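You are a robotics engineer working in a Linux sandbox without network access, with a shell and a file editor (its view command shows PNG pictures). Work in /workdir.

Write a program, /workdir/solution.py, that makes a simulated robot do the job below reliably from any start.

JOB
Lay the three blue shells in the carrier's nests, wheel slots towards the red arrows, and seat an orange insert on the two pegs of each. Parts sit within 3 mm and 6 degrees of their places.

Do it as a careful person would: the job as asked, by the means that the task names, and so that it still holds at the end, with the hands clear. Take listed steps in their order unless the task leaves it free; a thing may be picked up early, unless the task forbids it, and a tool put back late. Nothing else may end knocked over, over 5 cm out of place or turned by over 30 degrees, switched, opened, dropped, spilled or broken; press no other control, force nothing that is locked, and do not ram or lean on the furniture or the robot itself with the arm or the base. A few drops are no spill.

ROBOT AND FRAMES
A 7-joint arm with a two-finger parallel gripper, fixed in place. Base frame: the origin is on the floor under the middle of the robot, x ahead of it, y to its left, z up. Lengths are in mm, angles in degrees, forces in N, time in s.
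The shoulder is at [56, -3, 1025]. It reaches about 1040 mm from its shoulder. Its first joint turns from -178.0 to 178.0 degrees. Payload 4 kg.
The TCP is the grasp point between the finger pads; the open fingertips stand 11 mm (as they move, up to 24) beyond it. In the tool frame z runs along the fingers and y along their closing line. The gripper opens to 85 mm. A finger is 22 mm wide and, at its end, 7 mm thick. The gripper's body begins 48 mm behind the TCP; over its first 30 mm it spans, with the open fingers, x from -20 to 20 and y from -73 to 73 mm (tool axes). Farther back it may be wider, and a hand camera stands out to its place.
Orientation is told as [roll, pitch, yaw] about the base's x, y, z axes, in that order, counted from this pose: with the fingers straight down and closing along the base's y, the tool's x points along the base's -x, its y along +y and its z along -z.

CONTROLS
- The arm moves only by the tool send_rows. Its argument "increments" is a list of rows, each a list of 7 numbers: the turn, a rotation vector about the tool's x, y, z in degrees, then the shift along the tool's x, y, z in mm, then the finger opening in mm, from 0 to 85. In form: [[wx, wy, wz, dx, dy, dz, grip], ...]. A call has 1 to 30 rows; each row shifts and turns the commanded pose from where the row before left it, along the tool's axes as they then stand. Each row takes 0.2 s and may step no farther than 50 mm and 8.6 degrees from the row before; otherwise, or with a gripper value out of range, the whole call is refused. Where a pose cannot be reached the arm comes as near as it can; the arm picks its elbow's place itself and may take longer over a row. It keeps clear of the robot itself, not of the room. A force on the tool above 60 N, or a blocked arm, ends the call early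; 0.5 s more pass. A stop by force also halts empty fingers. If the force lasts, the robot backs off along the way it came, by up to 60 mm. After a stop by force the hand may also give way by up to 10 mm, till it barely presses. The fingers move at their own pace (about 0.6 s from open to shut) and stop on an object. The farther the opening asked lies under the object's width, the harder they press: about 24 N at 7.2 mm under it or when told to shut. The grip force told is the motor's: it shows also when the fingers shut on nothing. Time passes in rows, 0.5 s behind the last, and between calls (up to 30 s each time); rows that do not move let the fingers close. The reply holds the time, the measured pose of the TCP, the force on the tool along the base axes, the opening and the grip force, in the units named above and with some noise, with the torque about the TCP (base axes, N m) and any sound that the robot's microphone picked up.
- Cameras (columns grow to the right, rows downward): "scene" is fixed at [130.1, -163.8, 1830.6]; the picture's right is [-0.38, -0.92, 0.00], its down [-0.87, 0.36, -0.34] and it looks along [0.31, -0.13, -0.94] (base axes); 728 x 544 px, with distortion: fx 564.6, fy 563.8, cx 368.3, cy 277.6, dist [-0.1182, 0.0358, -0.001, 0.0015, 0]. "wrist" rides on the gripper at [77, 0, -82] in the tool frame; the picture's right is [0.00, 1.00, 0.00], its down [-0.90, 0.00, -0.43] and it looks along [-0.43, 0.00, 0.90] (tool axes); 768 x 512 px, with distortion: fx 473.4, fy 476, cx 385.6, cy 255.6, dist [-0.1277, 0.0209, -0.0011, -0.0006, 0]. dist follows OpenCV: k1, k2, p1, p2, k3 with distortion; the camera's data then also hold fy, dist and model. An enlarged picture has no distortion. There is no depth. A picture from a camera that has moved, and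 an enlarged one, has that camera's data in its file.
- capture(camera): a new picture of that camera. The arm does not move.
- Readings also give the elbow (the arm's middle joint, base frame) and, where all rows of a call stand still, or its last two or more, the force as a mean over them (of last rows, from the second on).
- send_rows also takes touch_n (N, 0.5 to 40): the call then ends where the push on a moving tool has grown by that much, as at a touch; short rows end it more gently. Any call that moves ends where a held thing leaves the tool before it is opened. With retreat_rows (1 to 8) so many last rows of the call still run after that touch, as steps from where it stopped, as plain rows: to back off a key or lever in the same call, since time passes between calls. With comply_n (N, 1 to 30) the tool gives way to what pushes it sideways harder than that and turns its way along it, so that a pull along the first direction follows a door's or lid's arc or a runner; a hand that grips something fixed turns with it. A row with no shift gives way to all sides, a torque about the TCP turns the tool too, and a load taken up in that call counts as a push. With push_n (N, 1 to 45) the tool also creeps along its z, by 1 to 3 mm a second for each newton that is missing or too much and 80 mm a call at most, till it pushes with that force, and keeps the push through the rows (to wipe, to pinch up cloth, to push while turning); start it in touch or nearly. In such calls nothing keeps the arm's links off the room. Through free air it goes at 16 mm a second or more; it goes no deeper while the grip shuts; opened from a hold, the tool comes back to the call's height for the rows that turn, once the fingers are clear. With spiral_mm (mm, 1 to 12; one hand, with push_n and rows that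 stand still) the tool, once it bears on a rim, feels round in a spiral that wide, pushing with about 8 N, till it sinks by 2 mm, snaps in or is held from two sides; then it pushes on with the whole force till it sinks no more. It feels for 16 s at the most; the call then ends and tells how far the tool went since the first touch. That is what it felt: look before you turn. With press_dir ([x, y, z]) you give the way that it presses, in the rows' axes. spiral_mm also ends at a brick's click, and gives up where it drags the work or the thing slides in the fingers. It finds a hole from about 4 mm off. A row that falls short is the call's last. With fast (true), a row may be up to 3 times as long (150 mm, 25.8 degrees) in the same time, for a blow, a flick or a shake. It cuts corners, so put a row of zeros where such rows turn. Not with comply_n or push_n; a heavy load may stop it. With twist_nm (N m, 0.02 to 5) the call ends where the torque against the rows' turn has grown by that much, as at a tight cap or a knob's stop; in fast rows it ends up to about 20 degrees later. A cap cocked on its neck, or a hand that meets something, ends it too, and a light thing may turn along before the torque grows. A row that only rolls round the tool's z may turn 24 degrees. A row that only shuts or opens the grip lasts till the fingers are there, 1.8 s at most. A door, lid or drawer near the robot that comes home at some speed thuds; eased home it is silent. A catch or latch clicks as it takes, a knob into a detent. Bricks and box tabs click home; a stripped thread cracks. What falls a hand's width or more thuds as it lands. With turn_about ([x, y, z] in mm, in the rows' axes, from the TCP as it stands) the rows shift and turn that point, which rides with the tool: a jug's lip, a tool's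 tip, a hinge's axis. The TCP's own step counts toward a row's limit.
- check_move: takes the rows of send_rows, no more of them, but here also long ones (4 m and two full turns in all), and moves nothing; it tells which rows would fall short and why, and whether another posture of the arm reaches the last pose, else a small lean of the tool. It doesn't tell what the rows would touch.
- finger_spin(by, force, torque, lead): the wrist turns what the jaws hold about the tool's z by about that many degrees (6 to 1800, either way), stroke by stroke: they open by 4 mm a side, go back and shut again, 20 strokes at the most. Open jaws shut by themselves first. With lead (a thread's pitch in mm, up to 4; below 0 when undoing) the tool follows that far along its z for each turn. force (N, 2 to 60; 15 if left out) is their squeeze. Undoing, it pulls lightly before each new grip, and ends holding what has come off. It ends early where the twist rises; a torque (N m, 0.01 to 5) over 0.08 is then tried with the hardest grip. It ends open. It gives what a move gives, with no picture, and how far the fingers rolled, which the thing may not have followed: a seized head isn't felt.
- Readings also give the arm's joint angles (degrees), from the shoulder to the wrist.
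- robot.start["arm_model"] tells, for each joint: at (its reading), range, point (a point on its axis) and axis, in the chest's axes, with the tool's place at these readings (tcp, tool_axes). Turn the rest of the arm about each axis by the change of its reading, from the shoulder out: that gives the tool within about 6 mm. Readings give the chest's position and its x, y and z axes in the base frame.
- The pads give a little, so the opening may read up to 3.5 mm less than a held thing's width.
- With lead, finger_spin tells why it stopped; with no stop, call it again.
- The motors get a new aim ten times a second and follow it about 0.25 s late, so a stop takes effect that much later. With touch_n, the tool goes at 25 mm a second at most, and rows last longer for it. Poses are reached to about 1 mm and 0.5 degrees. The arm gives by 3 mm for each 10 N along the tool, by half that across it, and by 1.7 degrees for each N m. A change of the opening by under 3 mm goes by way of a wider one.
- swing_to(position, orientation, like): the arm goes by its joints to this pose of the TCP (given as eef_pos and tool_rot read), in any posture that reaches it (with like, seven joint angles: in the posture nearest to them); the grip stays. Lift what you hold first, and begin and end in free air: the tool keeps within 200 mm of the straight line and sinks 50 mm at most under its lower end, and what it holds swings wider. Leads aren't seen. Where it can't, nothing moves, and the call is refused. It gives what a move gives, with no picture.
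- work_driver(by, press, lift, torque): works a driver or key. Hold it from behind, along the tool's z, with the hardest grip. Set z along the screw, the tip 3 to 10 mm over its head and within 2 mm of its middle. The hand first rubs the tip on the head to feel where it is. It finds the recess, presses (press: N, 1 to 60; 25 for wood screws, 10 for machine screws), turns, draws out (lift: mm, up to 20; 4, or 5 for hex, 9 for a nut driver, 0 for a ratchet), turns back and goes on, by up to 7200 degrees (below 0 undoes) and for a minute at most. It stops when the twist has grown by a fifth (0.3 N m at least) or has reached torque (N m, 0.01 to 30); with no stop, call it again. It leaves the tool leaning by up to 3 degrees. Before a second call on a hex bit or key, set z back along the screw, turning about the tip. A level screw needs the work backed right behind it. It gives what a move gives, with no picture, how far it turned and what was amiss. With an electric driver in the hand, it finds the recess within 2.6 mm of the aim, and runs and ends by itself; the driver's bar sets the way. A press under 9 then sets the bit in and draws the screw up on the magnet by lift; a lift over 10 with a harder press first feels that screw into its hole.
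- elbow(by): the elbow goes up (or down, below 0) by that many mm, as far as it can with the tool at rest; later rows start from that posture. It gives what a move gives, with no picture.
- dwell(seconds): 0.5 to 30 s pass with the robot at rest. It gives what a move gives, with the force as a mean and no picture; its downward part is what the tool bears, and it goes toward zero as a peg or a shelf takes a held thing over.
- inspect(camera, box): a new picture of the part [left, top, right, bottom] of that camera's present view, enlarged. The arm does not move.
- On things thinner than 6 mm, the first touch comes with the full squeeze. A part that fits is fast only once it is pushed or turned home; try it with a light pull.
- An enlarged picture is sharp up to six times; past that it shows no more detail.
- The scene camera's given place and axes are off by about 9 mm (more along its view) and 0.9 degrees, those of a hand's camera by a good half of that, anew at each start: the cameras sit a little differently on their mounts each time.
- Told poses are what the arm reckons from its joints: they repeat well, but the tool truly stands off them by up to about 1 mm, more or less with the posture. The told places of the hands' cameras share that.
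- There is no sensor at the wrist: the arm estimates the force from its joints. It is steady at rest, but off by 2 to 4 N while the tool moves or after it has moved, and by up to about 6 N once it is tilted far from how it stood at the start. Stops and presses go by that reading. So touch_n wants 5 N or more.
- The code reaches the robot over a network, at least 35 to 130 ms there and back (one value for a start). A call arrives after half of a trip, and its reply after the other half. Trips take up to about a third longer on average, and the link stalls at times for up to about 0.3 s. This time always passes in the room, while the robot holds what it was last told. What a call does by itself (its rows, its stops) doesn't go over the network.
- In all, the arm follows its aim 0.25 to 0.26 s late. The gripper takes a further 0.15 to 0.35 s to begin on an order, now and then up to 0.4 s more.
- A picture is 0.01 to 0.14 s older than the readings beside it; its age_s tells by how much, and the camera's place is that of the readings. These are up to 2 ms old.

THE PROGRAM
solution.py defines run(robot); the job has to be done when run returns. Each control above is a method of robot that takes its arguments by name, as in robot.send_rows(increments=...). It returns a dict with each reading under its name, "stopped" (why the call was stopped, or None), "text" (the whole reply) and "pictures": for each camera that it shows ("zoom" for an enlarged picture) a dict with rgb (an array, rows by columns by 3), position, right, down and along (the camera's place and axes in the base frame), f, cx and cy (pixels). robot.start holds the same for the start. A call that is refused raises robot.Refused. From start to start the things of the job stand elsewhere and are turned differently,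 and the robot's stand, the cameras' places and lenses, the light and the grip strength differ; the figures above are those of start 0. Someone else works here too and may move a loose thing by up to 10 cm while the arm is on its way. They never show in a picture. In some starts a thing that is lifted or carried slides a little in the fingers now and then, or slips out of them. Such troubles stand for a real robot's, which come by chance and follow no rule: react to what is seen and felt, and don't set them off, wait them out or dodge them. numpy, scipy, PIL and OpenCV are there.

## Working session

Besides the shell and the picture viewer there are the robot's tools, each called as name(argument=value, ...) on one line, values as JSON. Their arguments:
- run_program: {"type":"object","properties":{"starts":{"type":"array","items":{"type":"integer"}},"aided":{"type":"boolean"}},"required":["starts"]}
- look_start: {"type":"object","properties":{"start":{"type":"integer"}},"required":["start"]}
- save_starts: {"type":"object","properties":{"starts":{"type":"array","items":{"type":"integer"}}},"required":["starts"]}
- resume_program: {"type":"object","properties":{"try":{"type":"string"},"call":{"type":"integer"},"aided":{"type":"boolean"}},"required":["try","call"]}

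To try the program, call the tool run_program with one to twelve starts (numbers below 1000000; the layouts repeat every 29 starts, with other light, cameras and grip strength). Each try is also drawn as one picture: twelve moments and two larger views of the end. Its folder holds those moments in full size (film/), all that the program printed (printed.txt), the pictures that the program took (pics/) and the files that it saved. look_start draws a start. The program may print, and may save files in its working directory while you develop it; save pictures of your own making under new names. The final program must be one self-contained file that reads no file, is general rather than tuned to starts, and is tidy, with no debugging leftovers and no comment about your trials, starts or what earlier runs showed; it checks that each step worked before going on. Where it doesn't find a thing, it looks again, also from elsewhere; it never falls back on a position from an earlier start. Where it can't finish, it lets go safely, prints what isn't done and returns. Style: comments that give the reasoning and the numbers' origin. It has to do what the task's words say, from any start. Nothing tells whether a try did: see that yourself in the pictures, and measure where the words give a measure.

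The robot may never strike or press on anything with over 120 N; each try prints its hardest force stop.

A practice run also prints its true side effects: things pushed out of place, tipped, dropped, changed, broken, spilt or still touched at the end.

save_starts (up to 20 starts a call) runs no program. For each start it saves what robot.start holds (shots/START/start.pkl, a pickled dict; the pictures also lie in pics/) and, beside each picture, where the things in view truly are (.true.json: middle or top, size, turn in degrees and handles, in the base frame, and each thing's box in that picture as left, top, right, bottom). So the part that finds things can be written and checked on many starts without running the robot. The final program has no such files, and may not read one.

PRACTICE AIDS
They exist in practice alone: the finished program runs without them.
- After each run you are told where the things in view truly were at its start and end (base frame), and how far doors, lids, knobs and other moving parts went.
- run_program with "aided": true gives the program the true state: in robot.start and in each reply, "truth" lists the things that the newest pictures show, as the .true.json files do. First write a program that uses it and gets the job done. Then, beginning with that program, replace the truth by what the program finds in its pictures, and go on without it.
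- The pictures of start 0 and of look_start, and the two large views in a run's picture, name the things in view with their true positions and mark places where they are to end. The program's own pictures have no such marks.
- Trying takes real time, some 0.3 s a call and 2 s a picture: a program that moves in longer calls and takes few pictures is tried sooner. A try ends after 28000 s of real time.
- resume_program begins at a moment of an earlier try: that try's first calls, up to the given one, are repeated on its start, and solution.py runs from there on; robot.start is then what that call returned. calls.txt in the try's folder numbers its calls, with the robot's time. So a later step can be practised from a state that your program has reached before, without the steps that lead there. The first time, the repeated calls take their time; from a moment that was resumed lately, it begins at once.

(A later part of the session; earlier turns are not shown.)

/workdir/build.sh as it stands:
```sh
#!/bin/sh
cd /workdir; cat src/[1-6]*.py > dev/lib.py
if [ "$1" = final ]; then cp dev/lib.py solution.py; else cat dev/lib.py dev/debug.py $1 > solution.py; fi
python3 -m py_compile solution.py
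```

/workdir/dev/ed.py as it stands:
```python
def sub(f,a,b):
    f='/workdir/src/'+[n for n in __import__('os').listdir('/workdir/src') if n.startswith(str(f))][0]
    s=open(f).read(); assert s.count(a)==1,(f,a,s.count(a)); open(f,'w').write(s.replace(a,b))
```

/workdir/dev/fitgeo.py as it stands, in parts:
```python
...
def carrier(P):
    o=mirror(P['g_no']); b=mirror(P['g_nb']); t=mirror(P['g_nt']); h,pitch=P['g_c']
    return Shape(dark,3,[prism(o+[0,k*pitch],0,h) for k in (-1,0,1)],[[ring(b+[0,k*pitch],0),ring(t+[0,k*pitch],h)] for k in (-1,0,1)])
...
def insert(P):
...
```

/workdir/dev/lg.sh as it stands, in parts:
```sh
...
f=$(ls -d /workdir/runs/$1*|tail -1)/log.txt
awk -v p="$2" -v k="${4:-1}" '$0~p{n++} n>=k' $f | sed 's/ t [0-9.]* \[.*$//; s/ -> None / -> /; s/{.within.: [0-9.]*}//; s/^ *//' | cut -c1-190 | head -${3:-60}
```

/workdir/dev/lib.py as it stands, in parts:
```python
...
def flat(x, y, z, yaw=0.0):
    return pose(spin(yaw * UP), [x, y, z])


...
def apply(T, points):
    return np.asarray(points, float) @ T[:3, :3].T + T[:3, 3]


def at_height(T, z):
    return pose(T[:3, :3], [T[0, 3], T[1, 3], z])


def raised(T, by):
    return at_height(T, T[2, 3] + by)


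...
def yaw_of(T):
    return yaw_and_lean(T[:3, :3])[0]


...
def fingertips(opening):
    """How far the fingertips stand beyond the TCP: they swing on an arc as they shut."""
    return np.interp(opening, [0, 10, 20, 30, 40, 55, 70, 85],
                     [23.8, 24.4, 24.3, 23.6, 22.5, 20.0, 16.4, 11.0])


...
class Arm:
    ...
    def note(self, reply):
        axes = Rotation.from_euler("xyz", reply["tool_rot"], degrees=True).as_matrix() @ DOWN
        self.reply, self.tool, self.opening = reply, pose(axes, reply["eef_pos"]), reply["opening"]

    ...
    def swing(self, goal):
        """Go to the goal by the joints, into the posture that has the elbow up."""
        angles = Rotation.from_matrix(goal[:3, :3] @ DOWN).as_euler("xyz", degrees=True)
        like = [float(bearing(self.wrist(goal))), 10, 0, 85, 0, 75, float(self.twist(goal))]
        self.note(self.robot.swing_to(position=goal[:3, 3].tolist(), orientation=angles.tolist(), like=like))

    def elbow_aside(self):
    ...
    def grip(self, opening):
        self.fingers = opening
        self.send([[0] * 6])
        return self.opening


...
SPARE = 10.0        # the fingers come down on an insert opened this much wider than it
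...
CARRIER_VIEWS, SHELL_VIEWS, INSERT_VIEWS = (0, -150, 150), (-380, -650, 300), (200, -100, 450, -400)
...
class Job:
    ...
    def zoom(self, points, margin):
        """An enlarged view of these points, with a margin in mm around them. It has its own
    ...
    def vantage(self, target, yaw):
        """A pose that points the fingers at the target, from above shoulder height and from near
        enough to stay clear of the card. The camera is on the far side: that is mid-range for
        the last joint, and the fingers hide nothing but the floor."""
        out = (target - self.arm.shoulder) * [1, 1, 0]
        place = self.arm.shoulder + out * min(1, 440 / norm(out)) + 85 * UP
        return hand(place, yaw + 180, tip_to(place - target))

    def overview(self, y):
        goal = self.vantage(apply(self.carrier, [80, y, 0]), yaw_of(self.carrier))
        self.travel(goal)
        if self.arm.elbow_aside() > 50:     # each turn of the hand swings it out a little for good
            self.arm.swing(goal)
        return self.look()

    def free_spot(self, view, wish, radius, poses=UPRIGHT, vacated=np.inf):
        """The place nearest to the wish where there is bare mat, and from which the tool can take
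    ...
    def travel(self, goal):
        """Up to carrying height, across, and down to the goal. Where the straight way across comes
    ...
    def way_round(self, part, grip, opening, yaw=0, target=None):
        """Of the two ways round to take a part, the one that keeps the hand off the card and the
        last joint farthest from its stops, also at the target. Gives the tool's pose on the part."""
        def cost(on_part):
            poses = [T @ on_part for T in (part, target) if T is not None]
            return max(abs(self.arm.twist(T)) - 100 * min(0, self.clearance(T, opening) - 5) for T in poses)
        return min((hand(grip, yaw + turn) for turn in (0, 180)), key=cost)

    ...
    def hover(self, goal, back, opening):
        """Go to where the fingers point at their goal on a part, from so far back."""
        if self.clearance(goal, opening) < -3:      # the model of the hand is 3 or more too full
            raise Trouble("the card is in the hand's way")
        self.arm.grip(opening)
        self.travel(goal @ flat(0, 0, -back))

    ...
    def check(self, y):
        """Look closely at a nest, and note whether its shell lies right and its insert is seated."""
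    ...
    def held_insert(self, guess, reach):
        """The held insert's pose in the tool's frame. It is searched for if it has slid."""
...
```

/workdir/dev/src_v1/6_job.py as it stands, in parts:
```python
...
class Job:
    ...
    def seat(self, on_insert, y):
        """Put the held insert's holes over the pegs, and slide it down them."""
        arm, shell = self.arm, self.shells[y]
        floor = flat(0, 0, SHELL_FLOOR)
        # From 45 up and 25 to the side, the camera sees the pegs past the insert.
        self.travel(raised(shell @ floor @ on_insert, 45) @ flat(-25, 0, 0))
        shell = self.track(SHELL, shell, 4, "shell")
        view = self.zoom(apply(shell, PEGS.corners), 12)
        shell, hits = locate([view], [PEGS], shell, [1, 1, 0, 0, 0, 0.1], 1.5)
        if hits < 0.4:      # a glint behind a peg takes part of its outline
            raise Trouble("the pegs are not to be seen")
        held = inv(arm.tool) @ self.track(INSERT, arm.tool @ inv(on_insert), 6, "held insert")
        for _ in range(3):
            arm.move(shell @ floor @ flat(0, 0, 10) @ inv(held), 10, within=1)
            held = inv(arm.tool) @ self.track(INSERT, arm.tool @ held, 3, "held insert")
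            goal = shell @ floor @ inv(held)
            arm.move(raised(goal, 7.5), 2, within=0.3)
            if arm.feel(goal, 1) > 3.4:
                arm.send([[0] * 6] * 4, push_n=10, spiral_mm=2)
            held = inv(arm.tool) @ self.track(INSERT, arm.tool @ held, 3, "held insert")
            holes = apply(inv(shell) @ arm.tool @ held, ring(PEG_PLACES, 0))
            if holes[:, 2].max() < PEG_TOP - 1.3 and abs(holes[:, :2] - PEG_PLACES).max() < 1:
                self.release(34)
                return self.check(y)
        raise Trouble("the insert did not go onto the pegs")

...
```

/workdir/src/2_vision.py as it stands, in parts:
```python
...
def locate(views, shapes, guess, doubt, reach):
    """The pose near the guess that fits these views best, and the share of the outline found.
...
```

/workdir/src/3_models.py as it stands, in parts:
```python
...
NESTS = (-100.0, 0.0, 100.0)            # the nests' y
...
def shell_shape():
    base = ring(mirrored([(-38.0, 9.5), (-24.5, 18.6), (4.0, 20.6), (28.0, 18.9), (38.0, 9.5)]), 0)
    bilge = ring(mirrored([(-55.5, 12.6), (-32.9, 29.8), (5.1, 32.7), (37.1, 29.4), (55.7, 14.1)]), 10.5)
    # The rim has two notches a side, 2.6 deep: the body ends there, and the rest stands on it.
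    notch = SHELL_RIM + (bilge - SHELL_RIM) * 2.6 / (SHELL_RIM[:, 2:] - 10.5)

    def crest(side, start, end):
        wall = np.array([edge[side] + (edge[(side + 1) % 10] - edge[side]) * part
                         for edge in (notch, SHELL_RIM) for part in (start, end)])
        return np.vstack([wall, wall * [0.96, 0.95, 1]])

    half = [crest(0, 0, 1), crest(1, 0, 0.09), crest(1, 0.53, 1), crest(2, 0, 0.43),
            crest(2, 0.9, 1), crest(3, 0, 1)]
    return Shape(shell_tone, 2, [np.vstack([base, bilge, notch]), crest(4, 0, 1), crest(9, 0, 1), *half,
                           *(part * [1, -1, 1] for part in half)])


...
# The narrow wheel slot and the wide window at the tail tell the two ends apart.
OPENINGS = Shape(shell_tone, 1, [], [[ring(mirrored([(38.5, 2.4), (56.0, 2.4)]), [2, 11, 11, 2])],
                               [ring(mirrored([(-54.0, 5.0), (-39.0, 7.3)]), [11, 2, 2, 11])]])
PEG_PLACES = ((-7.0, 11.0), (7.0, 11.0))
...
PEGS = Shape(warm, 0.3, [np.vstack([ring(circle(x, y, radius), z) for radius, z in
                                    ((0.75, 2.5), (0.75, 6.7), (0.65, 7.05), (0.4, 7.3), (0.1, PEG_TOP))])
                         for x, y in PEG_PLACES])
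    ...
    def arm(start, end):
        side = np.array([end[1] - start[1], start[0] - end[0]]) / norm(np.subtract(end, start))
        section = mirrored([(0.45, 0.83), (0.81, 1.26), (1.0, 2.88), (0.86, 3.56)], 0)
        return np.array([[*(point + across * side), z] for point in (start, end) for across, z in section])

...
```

```bash
cd /workdir; cp -r src dev/src_v4; ./build.sh final; awk 'length>108{print FILENAME": "FNR": "length}' src/*.py; python3 - <<'E'
import ast,re
s=open('/workdir/solution.py').read(); t=ast.parse(s)
names=[n.name for n in ast.walk(t) if isinstance(n,(ast.FunctionDef,ast.ClassDef))]+[x.id for n in t.body if isinstance(n,ast.Assign) for y in n.targets for x in ast.walk(y) if isinstance(x,ast.Name)]+[a.asname or a.name for n in t.body if isinstance(n,(ast.Import,ast.ImportFrom)) for a in n.names]
print([n for n in names if len(re.findall(r'\b'+n+r'\b',s))<2])
E
python3 -m pyflakes solution.py 2>&1 | head; grep -n -i 'start\b\|trial\|run\b' solution.py | cut -c1-130; sed -n '/---- inserts/,$p' solution.py
```

```text
src/4_arm.py: 93: 109
src/6_job.py: 377: 113
src/6_job.py: 382: 110
src/6_job.py: 406: 109
src/6_job.py: 407: 109
src/6_job.py: 444: 112
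src/6_job.py: 535: 109
['run']
python3.13: No module named pyflakes
372:    def crest(side, start, end):
374:                         for edge in (notch, SHELL_RIM) for part in (start, end)])
399:    def arm(start, end):
400:        side = np.array([end[1] - start[1], start[0] - end[0]]) / norm(np.subtract(end, start))
402:        return np.array([[*(point + across * side), z] for point in (start, end) for across, z in section])
457:        self.note(robot.start)
458:        self.shoulder = np.array([*robot.start["arm_model"]["point"][0][:2],
459:                                  robot.start["chest position"][2]])
635:    for start in (guess, guess @ HALF_TURN):
636:        shell = start
754:        whole = View(self.robot.start["pictures"]["wrist"], self.arm.tool, self.mount)
895:        # Straight up is safe from any start. The swing then gives the elbow-up posture, high enough
1243:def run(robot):
    # ---- inserts

    def insert_round(self):
        """Find a loose insert, the nearest first, and take it on by one step."""
        def effort(patch):
            return norm(patch[0] - self.arm.shoulder) + 100 * self.misses(patch[0])

        def loose(place):
            return all(norm(place - self.shells[y][:3, 3]) > INSERT_WIDTH for y in self.seated)

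        for y in INSERT_VIEWS:
            view = self.overview(y)
            for place, radius in sorted(orange_patches(view, self.card, self.bench + 15), key=effort):
                # From the edge of the view, too little of its surroundings would be seen.
                if loose(place) and abs(apply(inv(self.carrier), place)[1] - y) < 250:
                    first = self.zoom(square(place, radius, 2 * radius).reshape(-1, 3), 12)
                    insert = fit_insert([first], place, radius)
                    if insert is not None and loose(insert[:3, 3]):
                        return self.handle_insert(face_up(insert), first, view)
        raise Trouble("no loose insert was found")

    def handle_insert(self, insert, first, overview):
        """Look at an insert from close by. Seat it if it can be taken for that as it lies;
        if not, lay it on the open mat, by a grip that has not failed on it yet."""
        misses = self.go_for(insert)
        y = min(set(NESTS) - self.seated, key=lambda y: gap(insert, self.nest(y)))
        spot = self.free_spot(overview, insert[:3, 3], INSERT_LENGTH / 2 + 22)
        # Fingertips that do not reach its underside ride over it. Any deeper than 2, and they would
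        # meet the shell's floor before the pegs are well in the holes.
        grip, opening = (0, 0, fingertips(INSERT_WIDTH) - 2), INSERT_WIDTH + SPARE
        on_insert = self.way_round(levelled(insert), grip, opening, target=self.shells[y])
        above = raised(levelled(insert) @ on_insert, 45)
        self.arm.grip(opening)
        self.travel(raised(above, max(0, 3 * (5 - self.clearance(above, opening)))))
        found = self.find_insert(insert, first)
        insert = face_up(found)
        grips = grips_for(insert)
        choice, leaning = grips[misses % len(grips)], tilt(insert) > 8
        if face_down(found):
            self.turn_over(insert, choice)
        elif choice == FACES:
            self.lay_over(insert, spot)
        elif choice != SIDES or leaning:
            self.lay_flat(insert, choice, flat(*spot, yaw_of(insert)))
        else:
            self.take(insert @ on_insert, 12, (INSERT_WIDTH - 3.5, INSERT_WIDTH + 2))
            self.refuge = flat(*spot, yaw_of(insert)) @ on_insert, opening
            self.seat(inv(insert) @ self.arm.tool, y)

    def find_insert(self, guess, *earlier):
        """The pose of an insert that lies within 15 of the guess, whichever way up."""
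        insert = fit_insert([*earlier, self.zoom(apply(guess, INSERT.corners), 15)], guess[:3, 3], 15)
        if insert is None:
            raise Trouble("the insert is not where it was")
        return insert

    def lay_flat(self, insert, grip, target):
        """Take an insert with an upright hand, as low as it goes, and lay it at a pose on the mat."""
        line = levelled(insert @ flat(*grip[0], grip[1]))
        corners = apply(inv(line) @ insert, INSERT.corners * [1, 1, 0])
        x, _, z = corners[abs(corners[:, 1]) < 12].T        # what comes between the pads
        span, between = np.ptp(x), line @ flat((x.min() + x.max()) / 2, 0, z.min())
        shift = target @ inv(levelled(insert))
        goal = between @ self.way_round(between, (0, 0, fingertips(span) - 1), span + SPARE, 90, shift @ between)
        self.hover(goal, 45, span + SPARE)
        if self.measure(INSERT, insert, 3) is None:
            raise Trouble("the insert is not where it was")
        self.take(goal, 25, (1, INSERT_LENGTH + 2))     # however it settles between the pads
        self.put_down(self.bring_insert, at_height(shift @ goal, self.bench + fingertips(span)), span + SPARE)

    def lay_over(self, insert, spot):
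        """Pinch the upper half of an insert that stands on an edge, and put it on the mat tipped by
        25 degrees, so that it sinks on to its underside. The hand leans along the bench, off the
        card and to the robot's side."""
        across, opening = flat(*apply(insert, [0, 0, 2.5]), bearing(insert[:3, 2])), 5 + SPARE
        outward = np.copysign(90, (spot - self.arm.shoulder) @ self.carrier[:3, 1])
        tipped = flat(*spot, yaw_of(self.carrier) + outward) @ nudge([0, 0, INSERT_WIDTH / 2, 0, -25, 0])
        on_insert = self.way_round(across, (0, 0, fingertips(0)), opening, 90, tipped)
        self.hover(across @ on_insert, 30, opening)
        self.take(across @ on_insert, 20, (1, 7))
        self.put_down(self.travel, tipped @ on_insert, opening)

    def turn_over(self, insert, grip):
        """Turn a face-down insert over, on the wide part of the mat. The hand takes it tipped 35
        degrees one way and stands it on its end tipped 75 the other way, which leaves camera and
        wrist some 15 above the mat. It then leans 20 past the upright, and sinks on to its other face."""
        arm, opening = self.arm, INSERT_WIDTH + SPARE
        on_insert = hand((0, 0, fingertips(INSERT_WIDTH)), 180)
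        # Tipped, the finger's corner is 6.3 lower than the middle of its end; aim 1 deeper. The hand
        # first leans along the bench, off the card, and then out over the bench's front edge.
        tipped = [flat(0, 0, z, yaw) @ nudge([0, 0, 0, 0, lean, 0]) @ on_insert
                  for z, yaw, lean in ((5.3, 0, 35), (INSERT_LENGTH / 2, -60, -75))]
        aside = flat(0, 0, 0, yaw_of(self.carrier) + 90) @ flat(-45, 0, 0)      # the camera needs 145 of mat
        place = flat(*self.free_spot(self.overview(SHELL_VIEWS[0]), apply(self.carrier, [-40, -290, 0]), 100,
                                     aside @ tipped, insert[:3, 3])) @ aside
        self.lay_flat(insert, grip, place)
        self.hover(place @ on_insert, 45, opening)
        insert = self.find_insert(place)
        if not face_down(insert):
            return
        self.go_for(insert)
        middle = flat(*insert[:2, 3], self.bench, yaw_of(face_up(insert)))
        taking, standing = min((middle, middle @ HALF_TURN), key=lambda T: gap(T, place)[1]) @ tipped
        arm.move(raised(taking, 25), 15)
        self.take(taking, 10, (INSERT_WIDTH - 3.5, INSERT_WIDTH + 2))
        for way in (raised(taking, 40), raised(standing, 20), standing):
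            arm.move(way, 10)
        self.release(OPEN)

    def bring_insert(self, goal):
        """Carry the held insert to the goal. From beside the carrier it goes low, and round the
        front rather than across: should it slip, it lands on the mat and not among the shells."""
        arm = self.arm
        if self.on_carrier(arm.tool[:3, 3], INSERT_LENGTH / 2):
            return self.travel(goal)
        low = self.bench + PLATE + 22 + fingertips(INSERT_WIDTH)    # 10 over an insert on its stand
        way = [at_height(T, low) for T in (arm.tool, goal)]
        if any(self.on_carrier(T[:3, 3], INSERT_LENGTH / 2) for T in arm.line(goal)):
            lane = [raised(T, 0) for T in way]
            for T in lane:
                T[:3, 3] += self.carrier[:3, 0] * (LANE - (inv(self.carrier) @ T)[0, 3])
            way[1:] = [*lane, at_height(lane[1], max(low, goal[2, 3]))]
        for T in (*way, goal):
            arm.move(T, 20)

    def seat(self, on_insert, y):
        """Put the held insert's holes over the pegs, and slide it down them."""
        arm, shell = self.arm, self.shells[y]
        # With the insert 36 up and 25 to the side away from the camera, that sees the pegs past it.
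        self.bring_insert(shell @ flat(0, 0, 36) @ on_insert @ flat(-25, 0, 0))
        pegs, hits = locate([self.zoom(apply(shell, PEGS.corners), 12)], [PEGS], shell, [1, 1, 0, 0, 0, 0.1], 2)
        shell = pegs if hits > 0.8 else self.track(SHELL, shell, 4, "shell")     # a glint may hide them
        held = self.held_insert(inv(on_insert), 8)
        for attempt in range(3):
            arm.move(raised(seating(shell, held), 11), 10, within=1)
            held = self.held_insert(held, 3)
            arm.move(raised(seating(shell, held), 7.5), 2, within=0.3)
            arm.feel(seating(shell, held), 1)
            for push in (None, {"spiral_mm": 2} if attempt else {}):
                if push is not None:        # a steady push slides it off the pegs' round tips
                    arm.send([[0] * 6] * 4, push_n=10, **push)
                held = self.held_insert(held, 3)
                holes = apply(inv(shell) @ arm.tool @ held, ring(PEG_PLACES, 0))
                over, aside = holes[:, 2].max() - PEG_TOP, abs(holes[:, :2] - PEG_PLACES).max()
                # Taken off the mat, it may sit too high in the fingers to reach the pegs. It is
                # then let go just over them, once it is true to well within a peg's radius.
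                if over < -1.5 and aside < 1.2 or push is not None and over < 1.5 and aside < 0.45:
                    self.release(INSERT_WIDTH + 5)      # any wider, and the fingers meet the walls
                    return self.check(y)
        raise Trouble("the insert did not go onto the pegs")

    def held_insert(self, guess, reach):
        """The held insert's pose in the tool's frame. It is searched for if it has slid."""
        expected = self.arm.tool @ guess
        insert = self.measure(INSERT, expected, reach)
        if insert is None:
            insert = face_up(self.find_insert(expected))
        if not near(insert, expected, 15, 20):
            raise Trouble("the insert is hardly held any more")
        return inv(self.arm.tool) @ insert

    # ---- all together

    def round(self):
        """One step of the job; gives True once all of it is done and has been checked again."""
        if self.carrier is None:
            self.find_carrier()
        elif self.refuge is not None:
            self.recover()
        elif len(self.shells) < len(NESTS):
            self.shell_round()
        elif len(self.seated) < len(NESTS):
            self.insert_round()
        else:
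            for y in NESTS:
                self.check(y)
            return len(self.seated) == len(NESTS)
        return False

    def attempt(self, step):
        try:
            return step()
        except (Trouble, self.robot.Refused) as trouble:
            print(f"Setback: {trouble}")
            if step != self.recover:
                self.attempt(self.recover)
            return False


def shells_overlap(one, other):
    rims = [apply(shell, SHELL_RIM)[:, :2].astype(np.float32) for shell in (one, other)]
    return cv2.intersectConvexConvex(*rims)[0] > 0


def grips_for(insert):
    """The ways to take an insert, likeliest first. What it leans on is under its higher part."""
    if tilt(insert) > STANDING:
        return [FACES, ENDS, *SLANTS]
    lengthwise, crosswise = np.degrees(np.arcsin(insert[2, :2]))
    lower, higher = sorted(HALVES, key=lambda grip: grip[0][0] * lengthwise)
    if abs(lengthwise) > 8:
        return [lower, ENDS, *SLANTS, SIDES]
    return [ENDS, *SLANTS, SIDES] if abs(crosswise) > 8 else [SIDES, ENDS, lower, higher, *SLANTS]


def seating(shell, held):
    """The tool's pose that has the held insert's holes round the foot of the pegs. The finger on
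    the keys' side comes down on a rib 3 high, so the hand leans by 4 degrees to let the other one,
    and the holes with it, go deeper."""
    roll = np.degrees(np.arcsin(-held[2, 1])) - 4
    hinge = flat(0, PEG_PLACES[0][1], 0)
    return shell @ flat(0, 0, SHELL_FLOOR) @ hinge @ nudge([0, 0, 0, roll, 0, 0]) @ inv(hinge) @ inv(held)


def run(robot):
    job = Job(robot)
    done = any(job.attempt(job.round) for _ in range(ROUNDS))
    job.attempt(job.recover)
    if done:
        print("Done: three shells lie in the nests, each with an insert seated on its pegs.")
    else:
        print(f"Not done: {len(NESTS) - len(job.shells)} of the shells are not known to lie in their nests, "
              f"and {len(NESTS) - len(job.seated)} of the inserts are not known to be seated.")
```

```bash
cd /workdir/dev; python3 - <<'E'
from ed import sub
sub(4,'''        self.note(self.robot.swing_to(position=goal[:3, 3].tolist(), orientation=angles.tolist(), like=like))
''','''        reply = self.robot.swing_to(position=goal[:3, 3].tolist(), orientation=angles.tolist(), like=like)
        self.note(reply)
''')
sub(6,'''        goal = between @ self.way_round(between, (0, 0, fingertips(span) - 1), span + SPARE, 90, shift @ between)
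        self.hover(goal, 45, span + SPARE)
''','''        opening, tips = span + SPARE, fingertips(span)
        goal = between @ self.way_round(between, (0, 0, tips - 1), opening, 90, shift @ between)
        self.hover(goal, 45, opening)
''')
sub(6,'''at_height(shift @ goal, self.bench + fingertips(span)), span + SPARE)''','''at_height(shift @ goal, self.bench + tips), opening)''')
sub(6,'''        aside = flat(0, 0, 0, yaw_of(self.carrier) + 90) @ flat(-45, 0, 0)      # the camera needs 145 of mat
        place = flat(*self.free_spot(self.overview(SHELL_VIEWS[0]), apply(self.carrier, [-40, -290, 0]), 100,
                                     aside @ tipped, insert[:3, 3])) @ aside
''','''        # The camera needs 145 of bare mat, so the insert lies 45 off the middle of a circle of 100.
        aside = flat(0, 0, 0, yaw_of(self.carrier) + 90) @ flat(-45, 0, 0)
        view, wish = self.overview(SHELL_VIEWS[0]), apply(self.carrier, [-40, -290, 0])
        place = flat(*self.free_spot(view, wish, 100, aside @ tipped, insert[:3, 3])) @ aside
''')
sub(6,'''        pegs, hits = locate([self.zoom(apply(shell, PEGS.corners), 12)], [PEGS], shell, [1, 1, 0, 0, 0, 0.1], 2)
''','''        view = self.zoom(apply(shell, PEGS.corners), 12)
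        pegs, hits = locate([view], [PEGS], shell, [1, 1, 0, 0, 0, 0.1], 2)
''')
sub(6,'''        print(f"Not done: {len(NESTS) - len(job.shells)} of the shells are not known to lie in their nests, "
              f"and {len(NESTS) - len(job.seated)} of the inserts are not known to be seated.")''','''        print(f"Not done: {len(NESTS) - len(job.shells)} of the shells are not known to lie in a nest, "
              f"and {len(NESTS) - len(job.seated)} of the inserts are not known to be seated.")''')
sub(6,'''        self.arm.grip(opening)
        self.travel(raised(above, max(''','''        self.arm.grip(opening)
        # Next to the card, look from higher up: it leans back by 1 for each 3 of height.
        self.travel(raised(above, max(''')
sub(3,'''crest(9, 0, 1), *half,
                           *(part''','''crest(9, 0, 1), *half,
                                 *(part''')
sub(3,'''[2, 11, 11, 2])],
                               [ring''','''[2, 11, 11, 2])],
                                     [ring''')
sub(6,'''        """Put the held insert's holes over the pegs, and slide it down them."""
''','''        """Put the held insert's holes over the pegs, and slide it down them. The pegs stand 5.4 above
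        the floor, so it is measured at 11 over its seat, aimed at 7.5 and felt down from there."""
''')
E
cd ..; ./build.sh
```

```text
(no output)
```

run_program(starts=[63,84,85,86,92,121])

```text
start 63: the program ran to its end; ended at 318 s after 214 calls; force stops 0; side effects: none; picture: runs/029_start63/film.png
truly, at the start (base frame, mm): blue mouse shell middle [433.0, -305.0, 774.0], turned 2.0 degrees; orange button insert middle [388.0, 160.0, 780.0], turned -88.0 degrees; blue mouse shell middle [420.0, -417.0, 774.0], turned -3.0 degrees; orange button insert middle [443.0, 149.0, 779.0], turned -102.0 degrees; blue mouse shell middle [416.0, -584.0, 774.0], turned 78.0 degrees; orange button insert middle [512.0, 160.0, 780.0], turned -89.0 degrees
truly, at the end (base frame, mm): blue mouse shell middle [454.0, 26.0, 786.0], turned 0.0 degrees; orange button insert middle [454.0, 26.0, 776.0], turned 1.0 degrees; blue mouse shell middle [454.0, -74.0, 786.0], turned 0.0 degrees; orange button insert middle [454.0, -74.0, 776.0], turned 0.0 degrees; blue mouse shell middle [455.0, -174.0, 786.0], turned 0.0 degrees; orange button insert middle [455.0, -174.0, 776.0], turned 1.0 degrees; shell carrier middle [455.0, -75.0, 769.0], turned -90.0 degrees; leaflet middle [627.0, -50.0, 902.0], turned -90.0 degrees; scorched mouse shell middle [630.0, 250.0, 774.0], turned 62.0 degrees; mouse shell middle [818.0, -11.0, 793.0], turned 107.0 degrees; mouse shell middle [848.0, -58.0, 808.0], turned 105.0 degrees; mouse shell middle [845.0, 119.0, 777.0], turned 25.0 degrees
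Done: three shells lie in the nests, each with an insert seated on its pegs.

start 84: the program ran to its end; ended at 452 s after 301 calls; force stops 0; side effects: none; picture: runs/029_start84/film.png
truly, at the start (base frame, mm): blue mouse shell middle [514.0, -361.0, 774.0], turned -179.0 degrees; orange button insert middle [438.0, 110.0, 780.0], turned -88.0 degrees; blue mouse shell middle [481.0, -477.0, 774.0], turned -169.0 degrees; orange button insert middle [500.0, 110.0, 780.0], turned -93.0 degrees; blue mouse shell middle [560.0, -659.0, 774.0], turned -75.0 degrees; orange button insert middle [562.0, 110.0, 780.0], turned -89.0 degrees; leaflet middle [677.0, -100.0, 902.0], turned -90.0 degrees; shell carrier middle [505.0, -125.0, 769.0], turned -90.0 degrees
truly, at the end (base frame, mm): blue mouse shell middle [504.0, -24.0, 786.0], turned 0.0 degrees; orange button insert middle [504.0, -24.0, 776.0], turned 0.0 degrees; blue mouse shell middle [505.0, -124.0, 786.0], turned 0.0 degrees; orange button insert middle [505.0, -124.0, 776.0], turned 0.0 degrees; blue mouse shell middle [506.0, -224.0, 786.0], turned -1.0 degrees; orange button insert middle [506.0, -224.0, 776.0], turned -1.0 degrees; shell carrier middle [505.0, -125.0, 769.0], turned -90.0 degrees; leaflet middle [677.0, -100.0, 902.0], turned -90.0 degrees; new scroll wheel middle [506.0, 320.0, 781.0], turned -90.0 degrees
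Setback: the arm was stopped: stopped in row 26: the held thing left the tool; the commanded pose is now the measured one
Setback: the insert did not go onto the pegs
Done: three shells lie in the nests, each with an insert seated on its pegs.

start 85: the program ran to its end; ended at 351 s after 239 calls; force stops 0; side effects: none; picture: runs/029_start85/film.png
truly, at the start (base frame, mm): blue mouse shell middle [488.0, -303.0, 774.0], turned -8.0 degrees; orange button insert middle [438.0, 160.0, 780.0], turned -88.0 degrees; blue mouse shell middle [464.0, -426.0, 774.0], turned -5.0 degrees; orange button insert middle [485.0, 170.0, 778.0], turned -95.0 degrees; blue mouse shell middle [460.0, -595.0, 774.0], turned -147.0 degrees; orange button insert middle [562.0, 160.0, 780.0], turned -87.0 degrees; shell carrier middle [505.0, -75.0, 769.0], turned -90.0 degrees
truly, at the end (base frame, mm): blue mouse shell middle [505.0, 26.0, 786.0], turned 0.0 degrees; orange button insert middle [504.0, 26.0, 776.0], turned 0.0 degrees; blue mouse shell middle [505.0, -74.0, 786.0], turned 0.0 degrees; orange button insert middle [505.0, -74.0, 776.0], turned 1.0 degrees; blue mouse shell middle [505.0, -174.0, 786.0], turned 0.0 degrees; orange button insert middle [505.0, -174.0, 776.0], turned 0.0 degrees; shell carrier middle [505.0, -75.0, 769.0], turned -90.0 degrees; leaflet middle [677.0, -50.0, 902.0], turned -90.0 degrees; scorched mouse shell middle [680.0, 250.0, 774.0], turned 62.0 degrees; new scroll wheel middle [506.0, 370.0, 781.0], turned -90.0 degrees; mouse shell middle [868.0, -11.0, 793.0], turned 107.0 degrees; mouse shell middle [898.0, -59.0, 808.0], turned 105.0 degrees; mouse shell middle [895.0, 118.0, 777.0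], turned 25.0 degrees
Setback: the shell is not where it was
Done: three shells lie in the nests, each with an insert seated on its pegs.

start 86: the program ran to its end; ended at 258 s after 183 calls; force stops 0; side effects: none; picture: runs/029_start86/film.png
truly, at the start (base frame, mm): blue mouse shell middle [106.0, -438.0, 774.0], turned 67.0 degrees; orange button insert middle [494.0, -126.0, 780.0], turned -133.0 degrees; blue mouse shell middle [179.0, -648.0, 774.0], turned 176.0 degrees; orange button insert middle [537.0, -170.0, 780.0], turned -138.0 degrees; blue mouse shell middle [-5.0, -602.0, 774.0], turned 10.0 degrees; orange button insert middle [581.0, -214.0, 780.0], turned -134.0 degrees; shell carrier middle [375.0, -339.0, 769.0], turned -135.0 degrees; leaflet middle [514.0, -443.0, 902.0], turned -135.0 degrees
truly, at the end (base frame, mm): blue mouse shell middle [446.0, -268.0, 786.0], turned -45.0 degrees; orange button insert middle [446.0, -268.0, 776.0], turned -45.0 degrees; blue mouse shell middle [375.0, -339.0, 786.0], turned -45.0 degrees; orange button insert middle [374.0, -339.0, 776.0], turned -45.0 degrees; shell carrier middle [375.0, -339.0, 769.0], turned -135.0 degrees; leaflet middle [514.0, -443.0, 902.0], turned -135.0 degrees; scorched mouse shell middle [728.0, -233.0, 774.0], turned 17.0 degrees; new scroll wheel middle [690.0, -26.0, 781.0], turned -135.0 degrees; mouse shell middle [676.0, -551.0, 793.0], turned 62.0 degrees; mouse shell middle [664.0, -606.0, 808.0], turned 60.0 degrees; mouse shell middle [787.0, -479.0, 777.0], turned -20.0 degrees
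Done: three shells lie in the nests, each with an insert seated on its pegs.

start 92: the program ran to its end; ended at 478 s after 347 calls; force stops 0; side effects: none; picture: runs/029_start92/film.png
truly, at the start (base frame, mm): blue mouse shell middle [433.0, -305.0, 774.0], turned 2.0 degrees; orange button insert middle [388.0, 160.0, 780.0], turned -88.0 degrees; blue mouse shell middle [420.0, -417.0, 774.0], turned -3.0 degrees; orange button insert middle [443.0, 149.0, 779.0], turned -102.0 degrees; blue mouse shell middle [416.0, -584.0, 774.0], turned 78.0 degrees; orange button insert middle [512.0, 160.0, 780.0], turned -89.0 degrees; shell carrier middle [455.0, -75.0, 769.0], turned -90.0 degrees
truly, at the end (base frame, mm): blue mouse shell middle [455.0, 24.0, 786.0], turned 0.0 degrees; orange button insert middle [454.0, 24.0, 776.0], turned 0.0 degrees; blue mouse shell middle [454.0, -74.0, 786.0], turned 0.0 degrees; orange button insert middle [454.0, -74.0, 776.0], turned 0.0 degrees; blue mouse shell middle [455.0, -174.0, 786.0], turned 0.0 degrees; orange button insert middle [455.0, -174.0, 776.0], turned 0.0 degrees; shell carrier middle [455.0, -75.0, 769.0], turned -90.0 degrees; leaflet middle [627.0, -50.0, 902.0], turned -90.0 degrees; scorched mouse shell middle [630.0, 250.0, 774.0], turned 62.0 degrees; mouse shell middle [818.0, -11.0, 793.0], turned 107.0 degrees; mouse shell middle [848.0, -58.0, 808.0], turned 105.0 degrees; mouse shell middle [845.0, 119.0, 777.0], turned 25.0 degrees
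Setback: the shell is not where it was
Setback: the arm was stopped: stopped in row 17: the held thing left the tool; the commanded pose is now the measured one
Setback: the held shell is not where it was
Setback: the arm was stopped: stopped in row 18: the held thing left the tool; the commanded pose is now the measured one
Setback: the arm was stopped: stopped in row 3: the held thing left the tool; the commanded pose is now the measured one
Done: three shells lie in the nests, each with an insert seated on its pegs.

start 121: the program ran to its end; ended at 296 s after 203 calls; force stops 0; side effects: none; picture: runs/029_start121/film.png
truly, at the start (base frame, mm): blue mouse shell middle [433.0, -305.0, 774.0], turned 2.0 degrees; orange button insert middle [388.0, 160.0, 780.0], turned -88.0 degrees; blue mouse shell middle [419.0, -417.0, 774.0], turned -3.0 degrees; orange button insert middle [443.0, 148.0, 779.0], turned -102.0 degrees; blue mouse shell middle [415.0, -584.0, 774.0], turned 78.0 degrees; orange button insert middle [512.0, 160.0, 780.0], turned -89.0 degrees; shell carrier middle [455.0, -75.0, 769.0], turned -90.0 degrees
truly, at the end (base frame, mm): blue mouse shell middle [455.0, 25.0, 786.0], turned 0.0 degrees; orange button insert middle [455.0, 25.0, 776.0], turned 0.0 degrees; blue mouse shell middle [455.0, -74.0, 786.0], turned 0.0 degrees; orange button insert middle [454.0, -74.0, 776.0], turned 0.0 degrees; blue mouse shell middle [455.0, -174.0, 786.0], turned 0.0 degrees; orange button insert middle [455.0, -174.0, 776.0], turned -1.0 degrees; shell carrier middle [455.0, -75.0, 769.0], turned -90.0 degrees; leaflet middle [627.0, -50.0, 902.0], turned -90.0 degrees; scorched mouse shell middle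 [630.0, 250.0, 774.0], turned 62.0 degrees; new scroll wheel middle [456.0, 370.0, 781.0], turned -90.0 degrees; mouse shell middle [818.0, -11.0, 793.0], turned 107.0 degrees; mouse shell middle [848.0, -59.0, 808.0], turned 105.0 degrees; mouse shell middle [845.0, 118.0, 777.0], turned 25.0 degrees
Done: three shells lie in the nests, each with an insert seated on its pegs.
```

```bash
cd /workdir/dev; n=$(grep -n '!! seat' ../runs/029_start84/log.txt | cut -d: -f1); sed -n "$((n-38)),$((n))p" ../runs/029_start84/log.txt | sed 's/ t [0-9.]* \[.*$//; s/ -> None / -> /; s/{.within.: [0-9.]*}//; s/^ *//' | grep -v '^move' | cut -c1-170; grep -B3 '!! lay_shell the held' ../runs/029_start92/log.txt | cut -c1-170; tail -22 ../runs/029_start86/log.txt | grep locate | cut -c1-150; v=$(grep -B1 '!! lay_shell the held' ../runs/029_start92/log.txt | grep -o '\[v[0-9]*' | tr -d '[v'); python3 h.py 029_start92 $v; python3 -c "
import cv2,numpy as np
a=cv2.imread('/workdir/runs/029_start86/film.png')[600:]; b=cv2.imread('/tmp/a.png'); b=cv2.resize(b,(b.shape[1]*a.shape[0]//b.shape[0],a.shape[0])); cv2.imwrite('/tmp/a.png',np.hstack([a,b]))"
```

```text
grip 37.80  -> 37.70 (-9.5 187.0 337.8 y-179.7 t2.0,-14.6) op 37.7 F [0.3, -1.6, 1.5]
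fit_insert [v51 v52] [500.5, 109.4, 778.9] 15 -> (-5.2 234.5 6.5 y-93.0 t-0.4,0.1)
>> take  (-5.2 234.7 28.2 y87.0 t-0.4,0.1) 12 [24.30 29.80]
feel (-5.2 234.7 28.2 y87.0 t-0.4,0.1) 2.50  -> 0.56 (-5.0 234.9 27.7 y87.1 t-0.5,0.1) op 37.7 F [0.9, -0.9, 2.6]
grip 0  -> 28.00 (-5.1 235.0 27.7 y87.1 t-0.5,0.1) op 28.0 F [1.1, -1.3, 2.2]
>> seat  (-505.2 124.6 -750.0 y-179.8 t-0.0,-0.1) 0.00
>> bring_insert  (-25.0 0.3 58.0 y179.7 t0.0,0.3)
locate [v53] [PEGS] (-0.0 0.1 0.6 y-0.4 t0.1,0.3) -> [(0.4 -0.0 0.6 y-0.4 t0.1,0.3) 1.00]
locate [v54] [INSERT] (-24.8 0.0 36.6 y-0.6 t-0.3,0.2) -> [(-33.4 -1.5 30.1 y8.0 t-22.4,63.8) 0.28]
fit_insert [v55] [480.0, -125.1, 807.8] 15 -> (-31.1 -0.2 35.8 y-0.8 t-0.4,2.3)
locate [v56] [INSERT] (0.2 0.4 13.9 y-0.4 t-3.6,0.4) -> [(0.4 0.4 14.3 y-0.4 t-3.4,-0.2) 0.90]
feel (5.7 1.7 25.1 y179.9 t-4.0,-1.3) 1  -> 4.81 (5.6 2.2 29.8 y-180.0 t-3.8,-1.3) op 28.0 F [-0.3, 0.5, 1.6]
locate [v57] [INSERT] (0.4 0.5 8.1 y-0.3 t-3.7,0.3) -> [(0.4 0.5 8.1 y-0.4 t-3.7,0.3) 0.90]
push {'push_n': 10} (5.9 2.1 29.3 y-180.0 t-3.7,-1.5) [-1.2, -0.7, 10.1] None []
locate [v58] [INSERT] (0.8 0.5 7.5 y-0.4 t-3.6,0.1) -> [(0.8 0.5 7.5 y-0.4 t-3.5,0.2) 0.90]
locate [v59] [INSERT] (1.1 -0.5 15.0 y-0.5 t-4.1,0.2) -> [(1.1 -0.4 15.0 y-0.5 t-4.2,0.1) 0.90]
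feel (5.6 1.7 25.0 y180.0 t-4.0,-1.2) 1  -> 5.12 (5.8 1.6 30.1 y-179.8 t-4.0,-1.1) op 28.0 F [0.5, -1.1, 2.2]
locate [v60] [INSERT] (0.6 -0.2 8.5 y-0.2 t-3.9,0.5) -> [(0.5 -0.2 8.4 y-0.3 t-3.9,0.5) 0.89]
push {'push_n': 10, 'spiral_mm': 2} (4.8 0.2 29.9 y179.3 t-3.9,-1.8) [4.5, 1.3, 7.1] None ['the tool went since the first touch: [-1.1, -1.4, 0.0]']
locate [v61] [INSERT] (-0.2 -1.5 8.1 y-1.2 t-3.8,-0.1) -> [(-0.3 -1.4 8.1 y-1.3 t-3.7,-0.0) 0.90]
locate [v62] [INSERT] (0.3 0.3 13.9 y-0.5 t-3.4,0.4) -> [(0.3 0.3 13.9 y-0.4 t-3.5,0.4) 0.90]
feel (5.7 1.7 25.1 y-179.9 t-4.0,-1.3) 1  -> 5.03 (5.7 2.0 30.1 y179.8 t-3.9,-1.3) op 28.0 F [1.4, 0.1, 1.3]
locate [v63] [INSERT] (0.5 0.3 8.4 y-0.7 t-3.8,0.4) -> [(0.5 0.3 8.4 y-0.8 t-3.8,0.4) 0.90]
push {'push_n': 10, 'spiral_mm': 2} (4.6 0.4 29.5 y178.7 t-3.6,-2.0) [4.5, 2.3, 9.9] None ['the tool went since the first touch: [-1.3, -1.5, -0.1]']
locate [v64] [INSERT] (-0.3 -1.1 7.7 y-1.9 t-3.5,-0.4) -> [(-0.3 -1.1 7.7 y-2.0 t-3.4,-0.3) 0.90]
!! seat the insert did not go onto the pegs
      move (0.9 -244.6 76.0 y-159.1 t-0.1,-0.0) 15  -> None (0.5 -244.9 76.2 y-159.1 t-0.1,-0.0) op 79.6 F [0.4, 0.4, -0.7] t 154.8 [-33, 39, 10, 90, -8, 52, 67]
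      move (6.0 -100.0 76.0 y180.0 t0.0,0.0) 25  -> None (5.8 -100.0 76.3 y-179.9 t0.1,-0.1) op 68.1 F [-1.7, -2.2, -1.4] t 156.8 [-13, 32, 15, 105, -12, 45, 35]
    locate [v43] [SHELL] (-0.1 -99.9 45.3 y0.1 t0.1,-0.1) -> [(-3.6 -103.4 38.9 y-5.3 t-19.6,12.0) 0.16]
!! lay_shell the held shell is not where it was
    locate [v54] [INSERT] (-0.1 -100.2 6.2 y0.4 t-4.2,-0.2) -> [(-0.0 -100.2 6.1 y0.4 t-4.2,-0.3) 0.88]
    locate [v55] [SHELL] (-0.0 -100.0 0.0 y0.0 t0.0,0.0) -> [(-0.6 -99.0 0.9 y0.3 t0.4,0.4) 0.82]
    locate [v56] [INSERT] (-0.5 -99.0 2.9 y0.3 t0.4,0.4) -> [(-0.5 -99.4 2.9 y0.1 t0.5,-0.3) 0.99]
    locate [v57] [SHELL] (-0.0 -100.0 0.0 y0.0 t0.0,0.0) -> [(-0.5 -99.1 1.0 y0.3 t0.5,0.3) 0.83]
    locate [v58] [INSERT] (-0.5 -99.2 3.0 y0.3 t0.5,0.3) -> [(-0.4 -99.6 3.0 y0.0 t0.4,-0.3) 0.99]
    locate [v59] [SHELL] (0.0 0.0 0.0 y0.0 t0.0,0.0) -> [(-0.5 0.7 0.9 y0.5 t0.1,0.4) 0.82]
    locate [v60] [INSERT] (-0.5 0.7 2.9 y0.5 t0.1,0.4) -> [(-0.4 0.3 2.9 y-0.3 t0.0,-0.2) 0.99]
    locate [v61] [SHELL] (-0.0 100.0 0.0 y0.0 t0.0,0.0) -> [(-0.1 101.1 0.8 y0.1 t0.6,0.4) 0.82]
    locate [v62] [INSERT] (-0.1 101.1 2.8 y0.1 t0.6,0.4) -> [(-0.1 101.1 2.9 y-0.0 t0.5,-0.3) 0.99]
```

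View /tmp/a.png

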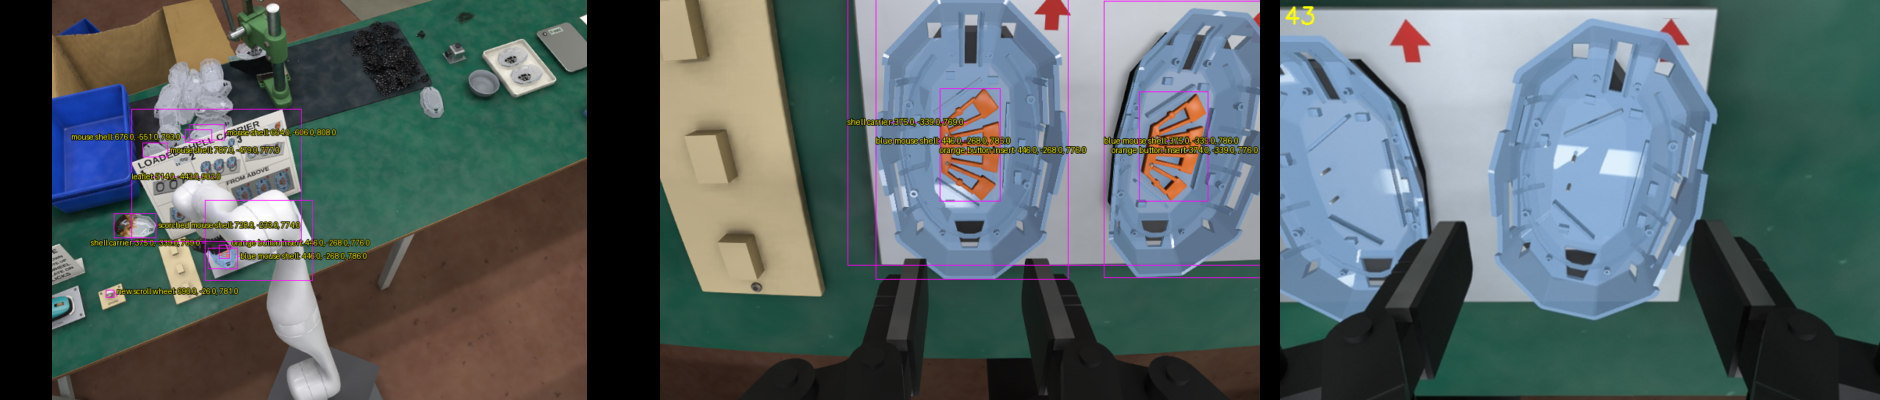

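```bash
cd /workdir/dev; python3 - <<'E'
from ed import sub
sub(6,'''        held = self.held_insert(inv(on_insert), 8)
''','''        held, pushed = self.held_insert(inv(on_insert), 8), False
''')
sub(6,'''push_n=10, **push)
''','''push_n=10, **push)
                    pushed = True
''')
sub(6,'''                # Taken off the mat, it may sit too high in the fingers to reach the pegs. It is
                # then let go just over them, once it is true to well within a peg's radius.
                if over < -1.5 and aside < 1.2 or push is not None and over < 1.5 and aside < 0.45:
''','''                # If it is held high or off its middle, the fingers meet the shell before it is on the
                # pegs. It is then let go just over them, once it is true to well within a peg's radius.
                if over < -1.5 and aside < 1.2 or pushed and over < 1.5 and aside < 0.45:
''')
sub(6,'''            for y in NESTS:
                self.check(y)
            return len''','''            for y in NESTS:
                self.check(y)
            self.travel(self.vantage(self.carrier[:3, 3], yaw_of(self.carrier)))        # well clear
            return len''')
E
cd ..; ./build.sh
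```

```text
(no output)
```

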